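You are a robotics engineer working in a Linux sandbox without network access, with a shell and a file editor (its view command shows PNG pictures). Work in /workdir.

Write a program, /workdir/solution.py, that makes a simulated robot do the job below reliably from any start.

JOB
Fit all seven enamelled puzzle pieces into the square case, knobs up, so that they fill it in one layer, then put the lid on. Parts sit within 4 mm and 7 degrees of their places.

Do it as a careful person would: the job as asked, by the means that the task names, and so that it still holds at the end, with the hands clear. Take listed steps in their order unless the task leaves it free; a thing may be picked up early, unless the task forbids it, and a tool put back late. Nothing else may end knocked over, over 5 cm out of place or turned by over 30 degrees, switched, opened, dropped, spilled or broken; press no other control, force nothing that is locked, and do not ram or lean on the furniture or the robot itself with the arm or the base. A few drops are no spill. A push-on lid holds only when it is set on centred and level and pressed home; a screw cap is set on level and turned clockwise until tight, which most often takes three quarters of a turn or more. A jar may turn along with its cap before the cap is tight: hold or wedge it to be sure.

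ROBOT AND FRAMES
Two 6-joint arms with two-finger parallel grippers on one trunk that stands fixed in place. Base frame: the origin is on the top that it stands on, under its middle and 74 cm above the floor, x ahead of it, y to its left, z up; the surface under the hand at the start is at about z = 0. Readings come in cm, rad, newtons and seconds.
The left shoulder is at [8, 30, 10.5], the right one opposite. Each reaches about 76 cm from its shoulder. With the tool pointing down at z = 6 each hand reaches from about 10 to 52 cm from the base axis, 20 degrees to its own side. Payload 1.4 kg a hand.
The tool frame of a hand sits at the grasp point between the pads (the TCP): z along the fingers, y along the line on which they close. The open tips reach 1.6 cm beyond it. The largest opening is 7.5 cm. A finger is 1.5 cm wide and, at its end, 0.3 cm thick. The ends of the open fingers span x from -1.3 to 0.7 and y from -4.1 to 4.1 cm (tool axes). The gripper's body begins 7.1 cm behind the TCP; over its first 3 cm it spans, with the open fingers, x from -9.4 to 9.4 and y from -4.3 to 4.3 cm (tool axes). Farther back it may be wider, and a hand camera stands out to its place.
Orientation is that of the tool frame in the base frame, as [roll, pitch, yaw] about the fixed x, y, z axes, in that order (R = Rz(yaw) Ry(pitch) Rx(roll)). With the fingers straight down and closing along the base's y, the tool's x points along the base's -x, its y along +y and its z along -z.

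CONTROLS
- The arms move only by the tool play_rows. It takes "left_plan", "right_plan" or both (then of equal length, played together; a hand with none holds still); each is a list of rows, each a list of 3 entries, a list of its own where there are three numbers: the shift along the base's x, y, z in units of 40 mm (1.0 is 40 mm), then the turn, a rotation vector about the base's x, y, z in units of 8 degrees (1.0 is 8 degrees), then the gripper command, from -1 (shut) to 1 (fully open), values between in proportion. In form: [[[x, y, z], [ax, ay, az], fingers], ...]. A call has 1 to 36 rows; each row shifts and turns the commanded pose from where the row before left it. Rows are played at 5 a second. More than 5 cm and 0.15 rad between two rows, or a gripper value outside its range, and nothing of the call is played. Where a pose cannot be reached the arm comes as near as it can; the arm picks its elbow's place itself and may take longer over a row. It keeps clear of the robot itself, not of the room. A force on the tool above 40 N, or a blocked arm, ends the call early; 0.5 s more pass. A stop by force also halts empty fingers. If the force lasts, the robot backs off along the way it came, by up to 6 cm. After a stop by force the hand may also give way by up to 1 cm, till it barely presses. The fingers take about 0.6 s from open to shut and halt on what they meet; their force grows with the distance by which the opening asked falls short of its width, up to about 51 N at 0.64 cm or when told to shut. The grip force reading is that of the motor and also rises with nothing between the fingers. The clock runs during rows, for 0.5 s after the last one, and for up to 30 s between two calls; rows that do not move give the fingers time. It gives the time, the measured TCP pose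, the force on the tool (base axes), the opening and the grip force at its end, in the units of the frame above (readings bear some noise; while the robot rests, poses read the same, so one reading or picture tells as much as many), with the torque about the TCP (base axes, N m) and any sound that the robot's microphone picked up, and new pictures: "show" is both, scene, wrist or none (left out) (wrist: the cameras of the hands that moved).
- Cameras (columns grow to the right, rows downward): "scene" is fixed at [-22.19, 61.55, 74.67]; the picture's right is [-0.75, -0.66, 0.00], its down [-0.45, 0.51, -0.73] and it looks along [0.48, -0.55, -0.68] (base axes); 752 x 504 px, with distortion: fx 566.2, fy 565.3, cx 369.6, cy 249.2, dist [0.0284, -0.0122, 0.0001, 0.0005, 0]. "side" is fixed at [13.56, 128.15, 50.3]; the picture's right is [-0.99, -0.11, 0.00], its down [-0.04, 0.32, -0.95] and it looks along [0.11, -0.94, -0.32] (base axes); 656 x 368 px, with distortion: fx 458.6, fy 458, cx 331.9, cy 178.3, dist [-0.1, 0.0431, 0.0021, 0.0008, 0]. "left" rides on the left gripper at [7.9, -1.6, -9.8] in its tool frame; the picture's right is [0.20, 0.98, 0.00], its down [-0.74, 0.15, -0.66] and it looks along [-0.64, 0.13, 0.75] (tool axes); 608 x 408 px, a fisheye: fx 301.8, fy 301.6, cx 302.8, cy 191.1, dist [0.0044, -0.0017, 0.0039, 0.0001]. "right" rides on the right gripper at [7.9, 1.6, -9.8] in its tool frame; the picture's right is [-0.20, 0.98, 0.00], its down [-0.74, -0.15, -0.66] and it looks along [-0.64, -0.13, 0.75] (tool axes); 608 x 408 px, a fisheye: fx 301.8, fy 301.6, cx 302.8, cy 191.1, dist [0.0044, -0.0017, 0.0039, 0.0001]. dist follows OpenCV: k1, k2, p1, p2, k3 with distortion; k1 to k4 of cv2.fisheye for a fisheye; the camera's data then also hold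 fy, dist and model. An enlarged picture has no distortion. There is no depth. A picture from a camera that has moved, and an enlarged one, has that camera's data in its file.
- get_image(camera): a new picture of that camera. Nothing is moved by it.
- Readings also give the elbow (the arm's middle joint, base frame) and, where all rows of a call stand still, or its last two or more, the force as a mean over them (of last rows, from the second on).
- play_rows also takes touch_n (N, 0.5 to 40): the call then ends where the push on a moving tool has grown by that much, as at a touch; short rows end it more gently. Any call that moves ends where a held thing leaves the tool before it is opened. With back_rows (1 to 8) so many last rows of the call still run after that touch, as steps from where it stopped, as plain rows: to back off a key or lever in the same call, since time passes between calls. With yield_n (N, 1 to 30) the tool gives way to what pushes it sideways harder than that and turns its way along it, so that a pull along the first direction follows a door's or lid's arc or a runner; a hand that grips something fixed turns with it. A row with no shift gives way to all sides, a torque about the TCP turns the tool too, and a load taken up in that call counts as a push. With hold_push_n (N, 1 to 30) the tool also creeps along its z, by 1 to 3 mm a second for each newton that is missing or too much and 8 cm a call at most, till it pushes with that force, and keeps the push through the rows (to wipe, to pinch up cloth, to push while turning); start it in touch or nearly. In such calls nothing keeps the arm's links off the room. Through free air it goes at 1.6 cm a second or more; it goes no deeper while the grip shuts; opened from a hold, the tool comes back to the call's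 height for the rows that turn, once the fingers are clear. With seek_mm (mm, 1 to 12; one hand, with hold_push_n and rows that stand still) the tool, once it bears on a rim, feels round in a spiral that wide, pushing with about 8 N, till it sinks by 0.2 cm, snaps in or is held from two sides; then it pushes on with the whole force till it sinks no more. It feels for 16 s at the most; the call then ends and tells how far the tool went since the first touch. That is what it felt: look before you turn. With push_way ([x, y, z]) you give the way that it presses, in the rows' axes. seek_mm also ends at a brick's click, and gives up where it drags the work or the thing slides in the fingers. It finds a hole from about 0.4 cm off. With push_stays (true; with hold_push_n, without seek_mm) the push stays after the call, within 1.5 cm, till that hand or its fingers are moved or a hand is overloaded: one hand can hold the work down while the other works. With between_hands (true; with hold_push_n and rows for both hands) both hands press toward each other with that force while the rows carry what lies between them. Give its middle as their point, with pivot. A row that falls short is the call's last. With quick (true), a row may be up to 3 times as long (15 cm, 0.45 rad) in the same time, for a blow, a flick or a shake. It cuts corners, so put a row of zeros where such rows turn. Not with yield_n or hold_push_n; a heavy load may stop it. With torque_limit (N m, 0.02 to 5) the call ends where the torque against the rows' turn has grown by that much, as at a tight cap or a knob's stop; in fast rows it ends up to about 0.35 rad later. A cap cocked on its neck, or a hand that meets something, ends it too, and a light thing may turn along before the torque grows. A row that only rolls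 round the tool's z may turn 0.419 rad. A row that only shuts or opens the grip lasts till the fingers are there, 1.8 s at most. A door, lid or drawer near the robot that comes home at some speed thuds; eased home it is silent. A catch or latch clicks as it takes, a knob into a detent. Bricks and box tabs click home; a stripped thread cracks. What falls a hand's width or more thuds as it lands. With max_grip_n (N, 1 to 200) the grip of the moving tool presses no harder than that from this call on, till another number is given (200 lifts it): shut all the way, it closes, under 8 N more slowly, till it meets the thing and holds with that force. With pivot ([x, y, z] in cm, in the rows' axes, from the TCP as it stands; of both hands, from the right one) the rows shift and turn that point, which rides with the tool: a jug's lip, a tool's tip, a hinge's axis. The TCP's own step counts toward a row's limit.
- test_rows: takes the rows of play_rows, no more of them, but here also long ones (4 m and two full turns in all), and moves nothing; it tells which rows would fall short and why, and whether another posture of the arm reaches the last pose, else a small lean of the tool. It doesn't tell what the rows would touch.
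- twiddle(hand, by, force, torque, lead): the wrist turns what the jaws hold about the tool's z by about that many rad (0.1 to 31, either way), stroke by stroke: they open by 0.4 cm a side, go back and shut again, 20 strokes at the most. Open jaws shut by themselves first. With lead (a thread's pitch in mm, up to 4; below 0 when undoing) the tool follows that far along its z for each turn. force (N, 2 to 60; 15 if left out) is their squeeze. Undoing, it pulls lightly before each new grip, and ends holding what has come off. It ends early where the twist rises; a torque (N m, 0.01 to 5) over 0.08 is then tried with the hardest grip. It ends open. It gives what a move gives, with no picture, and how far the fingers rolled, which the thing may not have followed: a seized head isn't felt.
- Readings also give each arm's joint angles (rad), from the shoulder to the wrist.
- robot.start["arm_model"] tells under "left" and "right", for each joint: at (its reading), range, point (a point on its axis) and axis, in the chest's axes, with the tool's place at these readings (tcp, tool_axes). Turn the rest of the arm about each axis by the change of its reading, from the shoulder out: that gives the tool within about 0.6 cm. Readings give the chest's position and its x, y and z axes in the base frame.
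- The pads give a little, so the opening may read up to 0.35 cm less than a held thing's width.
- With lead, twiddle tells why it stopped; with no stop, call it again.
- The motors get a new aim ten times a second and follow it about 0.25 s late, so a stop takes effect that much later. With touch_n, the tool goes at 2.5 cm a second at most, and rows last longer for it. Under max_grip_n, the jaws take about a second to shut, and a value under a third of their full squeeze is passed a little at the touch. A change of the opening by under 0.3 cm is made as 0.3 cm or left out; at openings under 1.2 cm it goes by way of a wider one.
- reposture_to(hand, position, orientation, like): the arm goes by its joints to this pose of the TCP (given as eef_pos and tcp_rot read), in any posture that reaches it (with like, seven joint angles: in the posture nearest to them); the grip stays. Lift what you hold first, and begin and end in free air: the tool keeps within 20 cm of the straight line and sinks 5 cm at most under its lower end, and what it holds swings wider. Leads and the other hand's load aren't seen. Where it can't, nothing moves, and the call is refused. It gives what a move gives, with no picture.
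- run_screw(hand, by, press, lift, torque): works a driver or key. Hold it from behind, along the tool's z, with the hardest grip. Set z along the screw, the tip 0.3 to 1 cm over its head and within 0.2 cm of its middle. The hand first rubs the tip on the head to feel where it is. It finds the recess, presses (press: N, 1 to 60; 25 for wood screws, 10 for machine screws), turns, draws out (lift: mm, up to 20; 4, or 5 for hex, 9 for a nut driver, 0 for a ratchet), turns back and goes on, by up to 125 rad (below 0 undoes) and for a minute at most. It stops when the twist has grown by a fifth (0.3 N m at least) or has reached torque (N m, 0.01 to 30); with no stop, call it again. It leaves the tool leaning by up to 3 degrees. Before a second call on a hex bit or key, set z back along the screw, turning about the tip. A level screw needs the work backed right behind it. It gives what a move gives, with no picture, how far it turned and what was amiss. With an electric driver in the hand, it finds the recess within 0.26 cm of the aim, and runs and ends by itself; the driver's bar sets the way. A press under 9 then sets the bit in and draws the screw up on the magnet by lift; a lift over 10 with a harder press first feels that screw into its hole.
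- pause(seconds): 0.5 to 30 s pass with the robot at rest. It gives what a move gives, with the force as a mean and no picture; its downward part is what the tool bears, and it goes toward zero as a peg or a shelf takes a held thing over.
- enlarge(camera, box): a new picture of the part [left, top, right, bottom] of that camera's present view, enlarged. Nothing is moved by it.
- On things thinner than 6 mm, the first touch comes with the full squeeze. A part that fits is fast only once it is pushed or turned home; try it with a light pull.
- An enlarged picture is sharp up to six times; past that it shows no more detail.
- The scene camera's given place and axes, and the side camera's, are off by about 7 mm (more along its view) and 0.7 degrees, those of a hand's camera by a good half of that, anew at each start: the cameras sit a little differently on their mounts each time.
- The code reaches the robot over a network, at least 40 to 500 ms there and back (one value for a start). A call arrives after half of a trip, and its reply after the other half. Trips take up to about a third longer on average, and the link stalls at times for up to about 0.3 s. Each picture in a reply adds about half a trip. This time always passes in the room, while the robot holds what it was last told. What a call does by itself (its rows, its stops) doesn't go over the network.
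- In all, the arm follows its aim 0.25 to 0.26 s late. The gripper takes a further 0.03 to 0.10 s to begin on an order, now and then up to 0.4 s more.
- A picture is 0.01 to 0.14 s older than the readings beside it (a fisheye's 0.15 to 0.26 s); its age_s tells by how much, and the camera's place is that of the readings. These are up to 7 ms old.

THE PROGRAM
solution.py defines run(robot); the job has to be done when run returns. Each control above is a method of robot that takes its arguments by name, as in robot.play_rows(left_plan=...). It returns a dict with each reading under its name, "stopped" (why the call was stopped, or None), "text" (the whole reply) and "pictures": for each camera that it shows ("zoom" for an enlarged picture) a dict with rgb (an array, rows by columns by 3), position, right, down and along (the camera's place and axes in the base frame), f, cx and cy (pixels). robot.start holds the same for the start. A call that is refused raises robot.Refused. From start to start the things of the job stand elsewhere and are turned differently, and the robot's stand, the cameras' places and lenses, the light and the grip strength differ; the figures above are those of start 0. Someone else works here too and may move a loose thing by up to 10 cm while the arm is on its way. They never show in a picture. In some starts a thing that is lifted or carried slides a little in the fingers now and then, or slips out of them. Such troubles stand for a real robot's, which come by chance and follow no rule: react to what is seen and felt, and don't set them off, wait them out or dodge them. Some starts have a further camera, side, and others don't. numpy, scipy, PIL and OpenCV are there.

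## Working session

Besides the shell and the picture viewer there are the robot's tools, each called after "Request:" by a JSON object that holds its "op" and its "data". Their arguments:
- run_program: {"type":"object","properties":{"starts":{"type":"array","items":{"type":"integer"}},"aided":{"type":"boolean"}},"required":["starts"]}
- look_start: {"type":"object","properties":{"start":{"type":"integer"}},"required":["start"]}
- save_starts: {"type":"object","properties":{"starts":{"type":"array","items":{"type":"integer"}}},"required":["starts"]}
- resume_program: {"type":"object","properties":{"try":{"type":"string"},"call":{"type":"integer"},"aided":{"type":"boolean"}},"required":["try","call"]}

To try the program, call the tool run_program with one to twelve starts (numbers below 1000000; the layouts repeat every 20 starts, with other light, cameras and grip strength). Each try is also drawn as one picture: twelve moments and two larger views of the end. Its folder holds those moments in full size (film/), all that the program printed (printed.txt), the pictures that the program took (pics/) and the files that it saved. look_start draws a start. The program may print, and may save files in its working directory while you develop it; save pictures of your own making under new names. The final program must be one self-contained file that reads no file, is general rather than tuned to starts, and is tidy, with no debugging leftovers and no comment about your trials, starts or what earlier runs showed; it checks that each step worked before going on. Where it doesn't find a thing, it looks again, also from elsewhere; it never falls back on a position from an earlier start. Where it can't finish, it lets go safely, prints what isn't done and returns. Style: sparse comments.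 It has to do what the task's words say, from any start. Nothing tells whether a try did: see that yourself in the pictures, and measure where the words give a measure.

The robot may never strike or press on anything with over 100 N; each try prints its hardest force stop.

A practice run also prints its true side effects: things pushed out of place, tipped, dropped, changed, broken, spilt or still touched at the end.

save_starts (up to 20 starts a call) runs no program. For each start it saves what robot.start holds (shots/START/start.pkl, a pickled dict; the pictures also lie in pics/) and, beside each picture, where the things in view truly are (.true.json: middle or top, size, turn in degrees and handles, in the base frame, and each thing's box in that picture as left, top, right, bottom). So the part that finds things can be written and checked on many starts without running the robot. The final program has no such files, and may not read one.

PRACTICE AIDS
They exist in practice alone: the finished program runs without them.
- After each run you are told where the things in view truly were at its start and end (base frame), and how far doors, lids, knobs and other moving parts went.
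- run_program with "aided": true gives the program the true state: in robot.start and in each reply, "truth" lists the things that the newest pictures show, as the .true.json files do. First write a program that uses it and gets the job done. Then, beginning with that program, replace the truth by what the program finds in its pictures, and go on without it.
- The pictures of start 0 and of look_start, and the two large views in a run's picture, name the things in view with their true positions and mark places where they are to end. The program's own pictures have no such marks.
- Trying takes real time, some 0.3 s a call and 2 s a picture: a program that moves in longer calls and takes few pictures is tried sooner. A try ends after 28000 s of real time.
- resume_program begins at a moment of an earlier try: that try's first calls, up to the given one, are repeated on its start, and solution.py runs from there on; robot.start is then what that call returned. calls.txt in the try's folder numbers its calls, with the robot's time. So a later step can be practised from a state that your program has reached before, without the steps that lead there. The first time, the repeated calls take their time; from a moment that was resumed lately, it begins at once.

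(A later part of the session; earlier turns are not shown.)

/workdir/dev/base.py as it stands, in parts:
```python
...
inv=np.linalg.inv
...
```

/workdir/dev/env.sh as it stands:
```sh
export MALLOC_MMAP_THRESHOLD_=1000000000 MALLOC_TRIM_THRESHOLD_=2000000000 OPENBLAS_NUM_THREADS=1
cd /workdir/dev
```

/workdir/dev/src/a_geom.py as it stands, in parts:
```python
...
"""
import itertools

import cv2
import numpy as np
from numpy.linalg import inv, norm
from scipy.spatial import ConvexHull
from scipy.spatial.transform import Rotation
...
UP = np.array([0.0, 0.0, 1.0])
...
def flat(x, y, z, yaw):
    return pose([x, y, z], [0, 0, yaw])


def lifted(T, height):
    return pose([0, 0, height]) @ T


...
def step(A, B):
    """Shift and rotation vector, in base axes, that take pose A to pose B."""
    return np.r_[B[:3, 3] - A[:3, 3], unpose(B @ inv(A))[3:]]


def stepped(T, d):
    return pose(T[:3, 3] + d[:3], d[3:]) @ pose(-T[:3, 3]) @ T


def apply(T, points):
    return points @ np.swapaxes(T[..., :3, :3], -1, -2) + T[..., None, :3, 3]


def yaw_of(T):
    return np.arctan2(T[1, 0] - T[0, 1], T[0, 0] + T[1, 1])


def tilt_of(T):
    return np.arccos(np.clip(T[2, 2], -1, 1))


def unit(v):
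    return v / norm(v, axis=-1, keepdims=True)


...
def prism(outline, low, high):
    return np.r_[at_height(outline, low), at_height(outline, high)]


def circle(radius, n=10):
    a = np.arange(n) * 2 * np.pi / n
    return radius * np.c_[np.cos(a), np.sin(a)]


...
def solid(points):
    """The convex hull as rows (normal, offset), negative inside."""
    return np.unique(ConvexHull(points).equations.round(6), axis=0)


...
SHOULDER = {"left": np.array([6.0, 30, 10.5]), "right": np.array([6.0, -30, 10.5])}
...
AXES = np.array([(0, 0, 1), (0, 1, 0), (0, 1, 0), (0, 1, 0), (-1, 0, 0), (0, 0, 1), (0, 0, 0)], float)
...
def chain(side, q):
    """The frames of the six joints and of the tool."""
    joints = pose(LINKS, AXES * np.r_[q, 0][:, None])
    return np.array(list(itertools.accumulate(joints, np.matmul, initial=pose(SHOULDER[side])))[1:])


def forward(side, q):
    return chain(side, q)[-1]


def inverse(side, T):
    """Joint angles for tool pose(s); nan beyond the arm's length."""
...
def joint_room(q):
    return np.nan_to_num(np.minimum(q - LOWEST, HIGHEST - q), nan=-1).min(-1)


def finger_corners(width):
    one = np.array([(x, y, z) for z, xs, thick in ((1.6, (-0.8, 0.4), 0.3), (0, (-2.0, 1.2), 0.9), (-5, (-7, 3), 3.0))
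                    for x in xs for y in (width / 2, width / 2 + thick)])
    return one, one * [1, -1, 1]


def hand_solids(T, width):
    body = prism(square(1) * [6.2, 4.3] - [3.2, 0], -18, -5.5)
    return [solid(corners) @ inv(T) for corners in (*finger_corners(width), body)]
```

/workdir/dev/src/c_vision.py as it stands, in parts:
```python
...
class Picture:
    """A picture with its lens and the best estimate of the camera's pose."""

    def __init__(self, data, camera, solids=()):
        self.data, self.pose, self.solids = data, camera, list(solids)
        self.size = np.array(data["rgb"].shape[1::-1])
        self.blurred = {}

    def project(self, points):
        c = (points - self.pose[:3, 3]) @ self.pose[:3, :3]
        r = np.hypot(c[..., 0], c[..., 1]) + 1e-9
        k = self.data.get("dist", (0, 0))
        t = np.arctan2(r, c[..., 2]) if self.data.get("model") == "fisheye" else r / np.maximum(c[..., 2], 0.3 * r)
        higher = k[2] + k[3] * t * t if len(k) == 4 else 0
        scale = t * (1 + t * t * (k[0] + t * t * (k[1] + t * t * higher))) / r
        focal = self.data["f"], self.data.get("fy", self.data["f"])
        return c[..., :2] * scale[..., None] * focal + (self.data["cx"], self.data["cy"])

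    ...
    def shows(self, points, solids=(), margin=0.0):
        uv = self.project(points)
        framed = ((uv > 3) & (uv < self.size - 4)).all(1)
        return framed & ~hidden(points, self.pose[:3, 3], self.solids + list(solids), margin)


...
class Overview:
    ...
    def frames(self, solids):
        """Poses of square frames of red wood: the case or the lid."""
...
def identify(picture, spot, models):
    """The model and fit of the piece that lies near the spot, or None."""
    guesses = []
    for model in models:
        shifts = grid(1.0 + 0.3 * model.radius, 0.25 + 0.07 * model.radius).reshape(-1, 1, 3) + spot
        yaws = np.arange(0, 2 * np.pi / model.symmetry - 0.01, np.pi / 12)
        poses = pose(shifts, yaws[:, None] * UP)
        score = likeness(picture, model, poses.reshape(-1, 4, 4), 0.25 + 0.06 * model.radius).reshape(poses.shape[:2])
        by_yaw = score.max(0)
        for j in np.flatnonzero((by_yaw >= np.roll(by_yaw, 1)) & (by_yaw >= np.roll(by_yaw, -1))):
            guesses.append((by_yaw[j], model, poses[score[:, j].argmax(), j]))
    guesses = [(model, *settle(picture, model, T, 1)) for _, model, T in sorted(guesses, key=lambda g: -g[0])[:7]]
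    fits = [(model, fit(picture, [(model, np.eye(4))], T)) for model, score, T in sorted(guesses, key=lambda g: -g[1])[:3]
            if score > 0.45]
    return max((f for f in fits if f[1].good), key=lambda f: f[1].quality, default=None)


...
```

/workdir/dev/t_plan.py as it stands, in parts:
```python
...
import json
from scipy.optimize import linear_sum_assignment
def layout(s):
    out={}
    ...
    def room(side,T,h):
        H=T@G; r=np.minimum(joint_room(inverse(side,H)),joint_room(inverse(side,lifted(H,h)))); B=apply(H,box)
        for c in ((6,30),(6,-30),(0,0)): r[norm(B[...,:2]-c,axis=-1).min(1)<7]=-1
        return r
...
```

View /tmp/m.png

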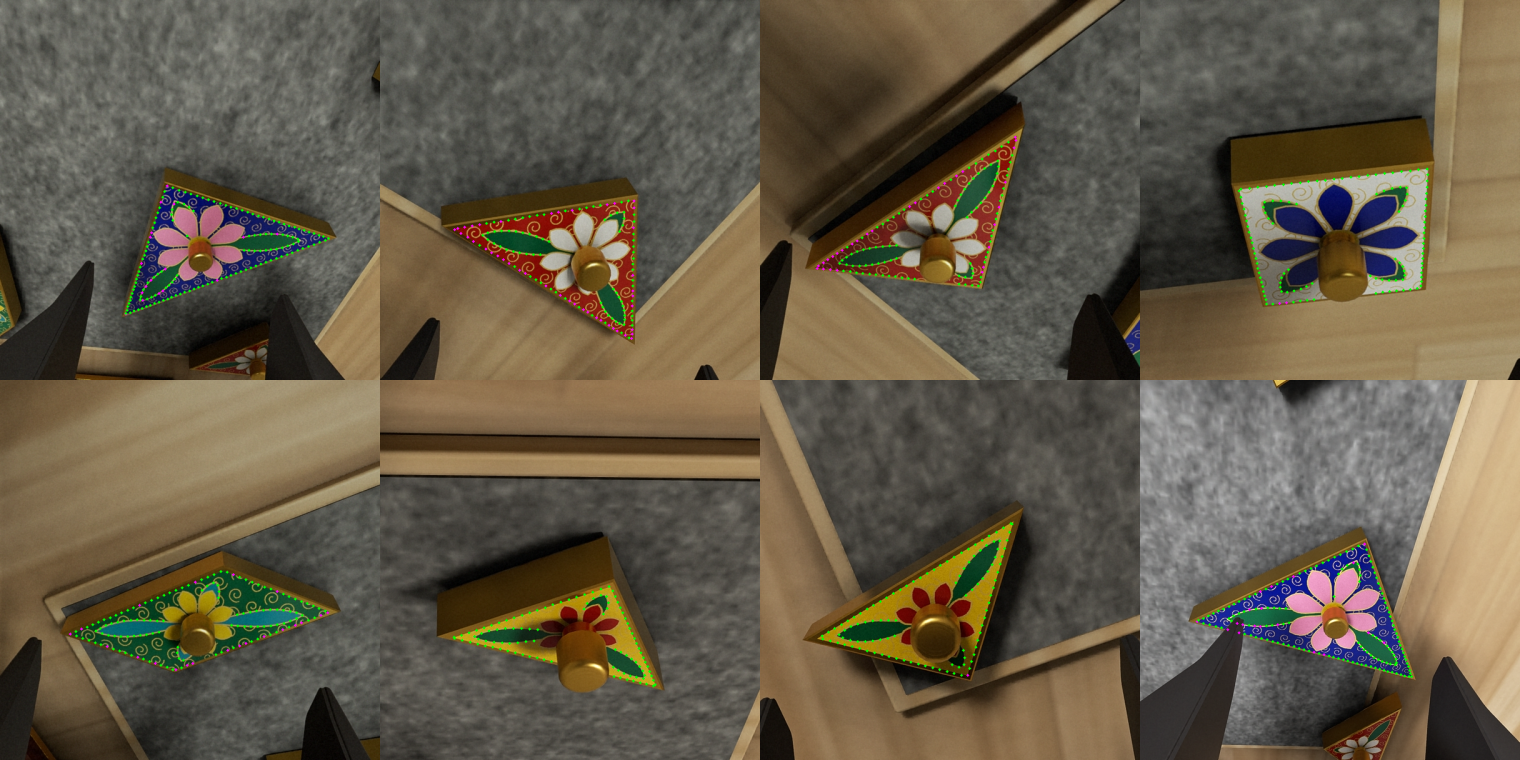

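```bash
. /workdir/dev/env.sh; python - <<'E'
s=open('src/c_vision.py').read()
a=s.index('    """A picture with its lens'); b=s.index("    def project(")
s=s[:a]+'''    """A picture with its lens; the eye that took it tells where the camera is thought to be."""

    def __init__(self, data, eye):
        self.data, self.eye = data, eye
        self.size = np.array(data["rgb"].shape[1::-1])
        self.blurred = {}

    @property
    def pose(self):
        return self.eye.camera

'''+s[b:]
s=s.replace("self.solids + list(solids)","self.eye.solids + list(solids)")
s=s.replace("""    return max((f for f in fits if f[1].good), key=lambda f: f[1].quality, default=None)""",
"""    whole = [(model, found) for model, found in fits
             if found.good and picture.shows(apply(found.pose, model.points[model.telling])).mean() > 0.8]
    return max(whole, key=lambda f: f[1].quality, default=None)""")
open('src/c_vision.py','w').write(s)
s=open('src/a_geom.py').read()
s=s.replace('''    return pose(T[:3, 3] + d[:3], d[3:]) @ pose(-T[:3, 3]) @ T''','''    return pose(T[:3, 3] + d[..., :3], d[..., 3:]) @ pose(-T[:3, 3]) @ T''')
s=s.replace("import itertools\n","import itertools\nfrom collections import namedtuple\n").replace("from scipy.spatial import ConvexHull","from scipy.optimize import linear_sum_assignment\nfrom scipy.spatial import ConvexHull")
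open('src/a_geom.py','w').write(s)
E
cat > src/d_arm.py <<'E'
# -------------------------------------------------------- cameras and arms


class Setback(Exception):
    """A step did not work, so things have to be looked at and planned again."""


def camera_pose(data):
    axes = np.array([data["right"], data["down"], data["along"]]).T
    return pose(data["position"], Rotation.from_matrix(axes).as_rotvec())


def tool_pose(reply, side):
    return pose(reply[side + "_eef_pos"], Rotation.from_euler("xyz", reply[side + "_tcp_rot"]).as_rotvec())


class Eye:
    """A camera that is fixed in the room."""

    def __init__(self, robot, name):
        self.robot, self.name, self.solids = robot, name, []
        self.lens = robot.start["pictures"][name]
        self.camera = camera_pose(self.lens)

    def picture(self, data):
        DEBUG.picture(self, data)  #D
        return Picture(data, self)

    def look(self):
        return self.picture(self.robot.get_image(camera=self.name)["pictures"][self.name])

    def zoom(self, point, radius):
        """An enlarged picture round the point; the whole view if the point is not in it."""
        view = Picture(self.lens, self)
        uv = view.project(prism(circle(radius), -0.5, 0.5) + point)
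        low, high = uv.min(0).clip(0).round(), np.minimum(uv.max(0), view.size).round()
        if (high - low).min() < 12 or (high - low).max() > 380:
            return self.look()
        return self.picture(self.robot.enlarge(camera=self.name, box=np.r_[low, high].astype(int).tolist())["pictures"]["zoom"])


class Arm(Eye):
    """An arm with its camera. Joint angles are as read; hand and camera poses are corrected by the world's estimates."""

    def __init__(self, robot, side, world, states):
        super().__init__(robot, side)
        self.world, self.states = world, states
        self.mount = inv(tool_pose(robot.start, side)) @ self.camera
        self.q = inverse(side, tool_pose(robot.start, side))
        self.width, self.fingers = robot.start[side + "_width"], 1.0
        self.held = self.hold = None
        self.refresh()

    def refresh(self):
        steady, passing, mounting = self.world.errors[self.states].reshape(3, 6)
        self.offsets = steady + passing
        self.frames = chain(self.name, self.q + self.offsets)
        self.hand = self.frames[-1]
        self.camera = self.hand @ self.mount @ pose(mounting[:3], mounting[3:])
        self.solids = hand_solids(self.hand, self.width)
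        if self.held:
            self.held.pose = self.hand @ self.hold

    def read(self, tool):
        q = inverse(self.name, tool)
        self.world.arm_moved(self, np.abs(q - self.q))
        self.q = q
        self.refresh()

    def picture(self, data):
        self.read(camera_pose(data) @ inv(self.mount))
        return super().picture(data)

    def play(self, steps, rest=1, **options):
        """Plays shifts and turns of the commanded pose, then rests for some rows."""
        rows = [[(d[:3] / 4).tolist(), (np.degrees(d[3:]) / 8).tolist(), self.fingers]
                for d in list(steps) + [np.zeros(6)] * rest]
        for first in range(0, len(rows), 36):
            try:
                reply = self.robot.play_rows(**{self.name + "_plan": rows[first:first + 36]}, **options)
            except self.robot.Refused as refusal:
                raise Setback(f"a move was refused: {refusal}")
            self.width = reply[self.name + "_width"]
            self.read(tool_pose(reply, self.name))
            DEBUG.reply(self, reply)  #D
            if self.held and abs(self.width - 2 * self.held.model.knob_radius) > 0.5:
                lost, self.held = self.held, None
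                self.world.doubt(lost)
                raise Setback(f"the {lost.model.name} is not in the fingers")
            if reply["stopped"] or "out of reach" in reply["text"]:
                raise Setback(f"the {self.name} arm was stopped: {reply['stopped'] or 'out of reach'}")

    def follow(self, path, pace=3.0):
        """Moves through the joint angles of the path, by about pace cm a row at most."""
        fine = [q for a, b in zip([self.q] + path, path) for q in np.linspace(a, b, int(np.abs(b - a).sum() / 0.012) + 2)[1:]]
        last, steps = forward(self.name, self.q), []
        for i, q in enumerate(fine):
            T = forward(self.name, q)
            d = step(last, T)
            if norm(d[:3]) > pace or norm(d[3:]) > 0.12 or i == len(fine) - 1:
                steps.append(d)
                last = T
        self.play(steps)

    def open_to(self, width):
        self.fingers = width / 3.75 - 1
        self.play([], rest=4)

    def joints_for(self, H):
        """Joint angles for the hand pose, leaned outward as far as the wrist's limit demands."""
        axis = unit(np.cross(H[:3, 3] - SHOULDER[self.name], UP))
        q = inverse(self.name, stepped(H, np.outer(np.arange(0, 0.9, 0.01), np.r_[0, 0, 0, axis]))) - self.offsets
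        possible = joint_room(q) > 0.01
        if not possible.any():
            raise Setback(f"the {self.name} arm cannot reach a pose")
        return q[possible.argmax()]

    def outline(self, q):
        """Corner points of the fingers and of what they hold."""
        points = np.concatenate(finger_corners(self.width))
        if self.held:
            points = np.r_[points, apply(self.hold, self.held.model.corners)]
        return apply(forward(self.name, q + self.offsets), points)

    def raised(self, q, floor):
        H = forward(self.name, q + self.offsets)
        for height in np.arange(0.4, 14, 0.4):
            if self.outline(q)[:, 2].min() >= floor:
                break
            q = self.joints_for(lifted(H, height))
        return q

    def travel(self, goal):
        """Goes up, over whatever lies on the way, and down to the joint angles of the goal."""
        way = np.linspace(self.q, goal, int(np.abs(goal - self.q).max() / 0.15) + 2)
        floor = self.world.height_under([self.outline(q) for q in way], self.held) + 1.1
        way = np.linspace(self.raised(self.q, floor), self.raised(goal, floor), len(way))
        self.follow([self.raised(q, floor) for q in way] + [goal])

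    def steer(self, H):
        """One move by what the readings lack of the hand pose; returns what they lack after it."""
        q = self.joints_for(H)
        self.follow([q], pace=1.0)
        return step(forward(self.name, self.q), forward(self.name, q))

    def settle(self, H, tolerance, tries=5):
        for _ in range(tries):
            lack = self.steer(H)
            if norm(lack * [1, 1, 0.5, 3, 3, 6]) < tolerance:
                break

    def lower(self, H, stride=0.3):
        """Goes down to the hand pose in short, corrected steps; False where something holds the hand up."""
        height = self.hand[2, 3] - H[2, 3]
        for above in np.linspace(height, 0, int(max(height, 0) / stride) + 2)[1:]:
            lack = self.steer(lifted(H, above))
            DEBUG.note("lower", above, lack[:3], self.force)  #D
            if lack[2] < -0.3:
                return False
        return True


E
cat > src/e_world.py <<'E'
# ------------------------------------------------------------------- world


class Thing:
    def __init__(self, model, states):
        self.model, self.states = model, states
        self.pose = None
        self.sure = False
        self.slot = self.place = None
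        self.failed = []

    def solids(self):
        return [planes @ inv(self.pose) for planes in self.model.solids]

    def hull(self):
        return solid(apply(self.pose, self.model.corners))


class World:
    """A Kalman filter over the poses of the things and the errors of the arms' readings.

    Each arm has steady joint offsets, passing ones (play and sag) and an offset of its camera.
    """

    PASSING = np.radians([0.15, 0.2, 0.2, 0.25, 0.15, 0.15])

    def __init__(self):
        models = CASE, LID, LARGE, LARGE, MEDIUM, SLANTED, SMALL, SMALL, SQUARE
        self.things = [Thing(model, slice(36 + 6 * i, 42 + 6 * i)) for i, model in enumerate(models)]
        self.case, self.lid, *self.pieces = self.things
        self.errors = np.zeros(36)
        spread = np.r_[[0.035] * 6, self.PASSING, 0.3, 0.3, 0.45, [0.007] * 3]
        self.cov = np.diag(np.r_[spread, spread, np.ones(6 * len(models))] ** 2)

    def anchor(self, thing, T, shift=10.0, turn=0.5):
        """Starts the thing's estimate anew; the case always stands level on the table."""
        spread = np.repeat([shift, turn], 3)
        if thing is self.case:
            T, spread[2:5] = flat(T[0, 3], T[1, 3], 0, yaw_of(T)), (0.03, 0.001, 0.001)
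        thing.pose, thing.sure = T, True
        self.cov[thing.states], self.cov[:, thing.states] = 0, 0
        self.cov[thing.states, thing.states] = np.diag(spread ** 2)
        self.carry_along()

    def doubt(self, thing):
        thing.sure, thing.slot, thing.place = False, None, None

    def nudged(self, thing):
        self.cov[thing.states, thing.states] += np.diag([0.2, 0.2, 0, 0, 0, 0.02]) ** 2

    def seated(self):
        return [thing for thing in self.pieces if thing.place is not None]

    def carry_along(self):
        for thing in self.seated():
            thing.pose = self.case.pose @ thing.place

    def arm_moved(self, arm, change):
        passing = np.arange(6, 12) + arm.states.start
        keep = np.exp(-change / [0.01, 0.2, 0.2, 0.2, 0.2, 0.2] - change.sum())
        self.errors[passing] *= keep
        self.cov[passing] *= keep[:, None]
        self.cov[:, passing] *= keep
        self.cov[passing, passing] += self.PASSING ** 2 * (1 - keep ** 2)

    def absorb(self, arm, thing, found):
        """Takes in a fit from the arm's camera; returns whether the thing was where it was expected."""
        def turning(axes, points):
            return np.c_[np.cross(axes, found.pose[:3, 3] - points), axes].T

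        joints = turning(np.einsum("jab,jb->ja", arm.frames[:6, :3, :3], AXES[:6]), arm.frames[:6, :3, 3])
        axes = arm.camera[:3, :3].T
        H = np.zeros((6, len(self.cov)))
        H[:, arm.states] = -np.c_[joints, joints, np.c_[axes, 0 * axes].T, turning(axes, arm.camera[:3, 3])]
        H[:, thing.states] = np.eye(6)
        own = np.kron(np.eye(2), found.pose[:3, :3])
        noise = own @ inv(found.info + 0.1 * np.eye(6)) @ own.T + np.diag(np.repeat([0.015, 0.002], 3) ** 2)
        miss = step(thing.pose, found.pose)
        surprise = miss @ np.linalg.solve(H @ self.cov @ H.T + noise, miss)
        DEBUG.note("absorb", arm.name, thing.model.name, found.quality, miss * [1, 1, 1, 57, 57, 57], surprise)  #D
        if surprise > 40:
            self.anchor(thing, found.pose)
            miss = step(thing.pose, found.pose)
        gain = self.cov @ H.T @ inv(H @ self.cov @ H.T + noise)
        rest = np.eye(len(self.cov)) - gain @ H
        self.cov = rest @ self.cov @ rest.T + gain @ noise @ gain.T
        change = gain @ miss
        self.errors += change[:36]
        for other in self.things:
            if other.sure:
                other.pose = stepped(other.pose, change[other.states])
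        self.carry_along()
        arm.refresh()
        return surprise <= 40

    def others(self, *skip):
        return [thing for thing in self.things if thing.sure and thing not in skip]

    def solids(self, *skip):
        return [planes for thing in self.others(*skip) for planes in thing.solids()]

    def height_under(self, outlines, skip):
        """The highest top near any of the outlines; that of the lid while something is not found."""
        height = 1.5 if all(thing.sure for thing in self.things) else 6.0
        for thing in self.others(skip):
            for points in outlines:
                middle = points[:, :2].mean(0)
                if norm(thing.pose[:2, 3] - middle) < thing.model.radius + norm(points[:, :2] - middle, axis=1).max() + 2:
                    height = max(height, thing.pose[2, 3] + thing.model.top + 0.2 * np.sin(tilt_of(thing.pose)) * thing.model.radius)
        return height


E
```

```text
(no output)
```

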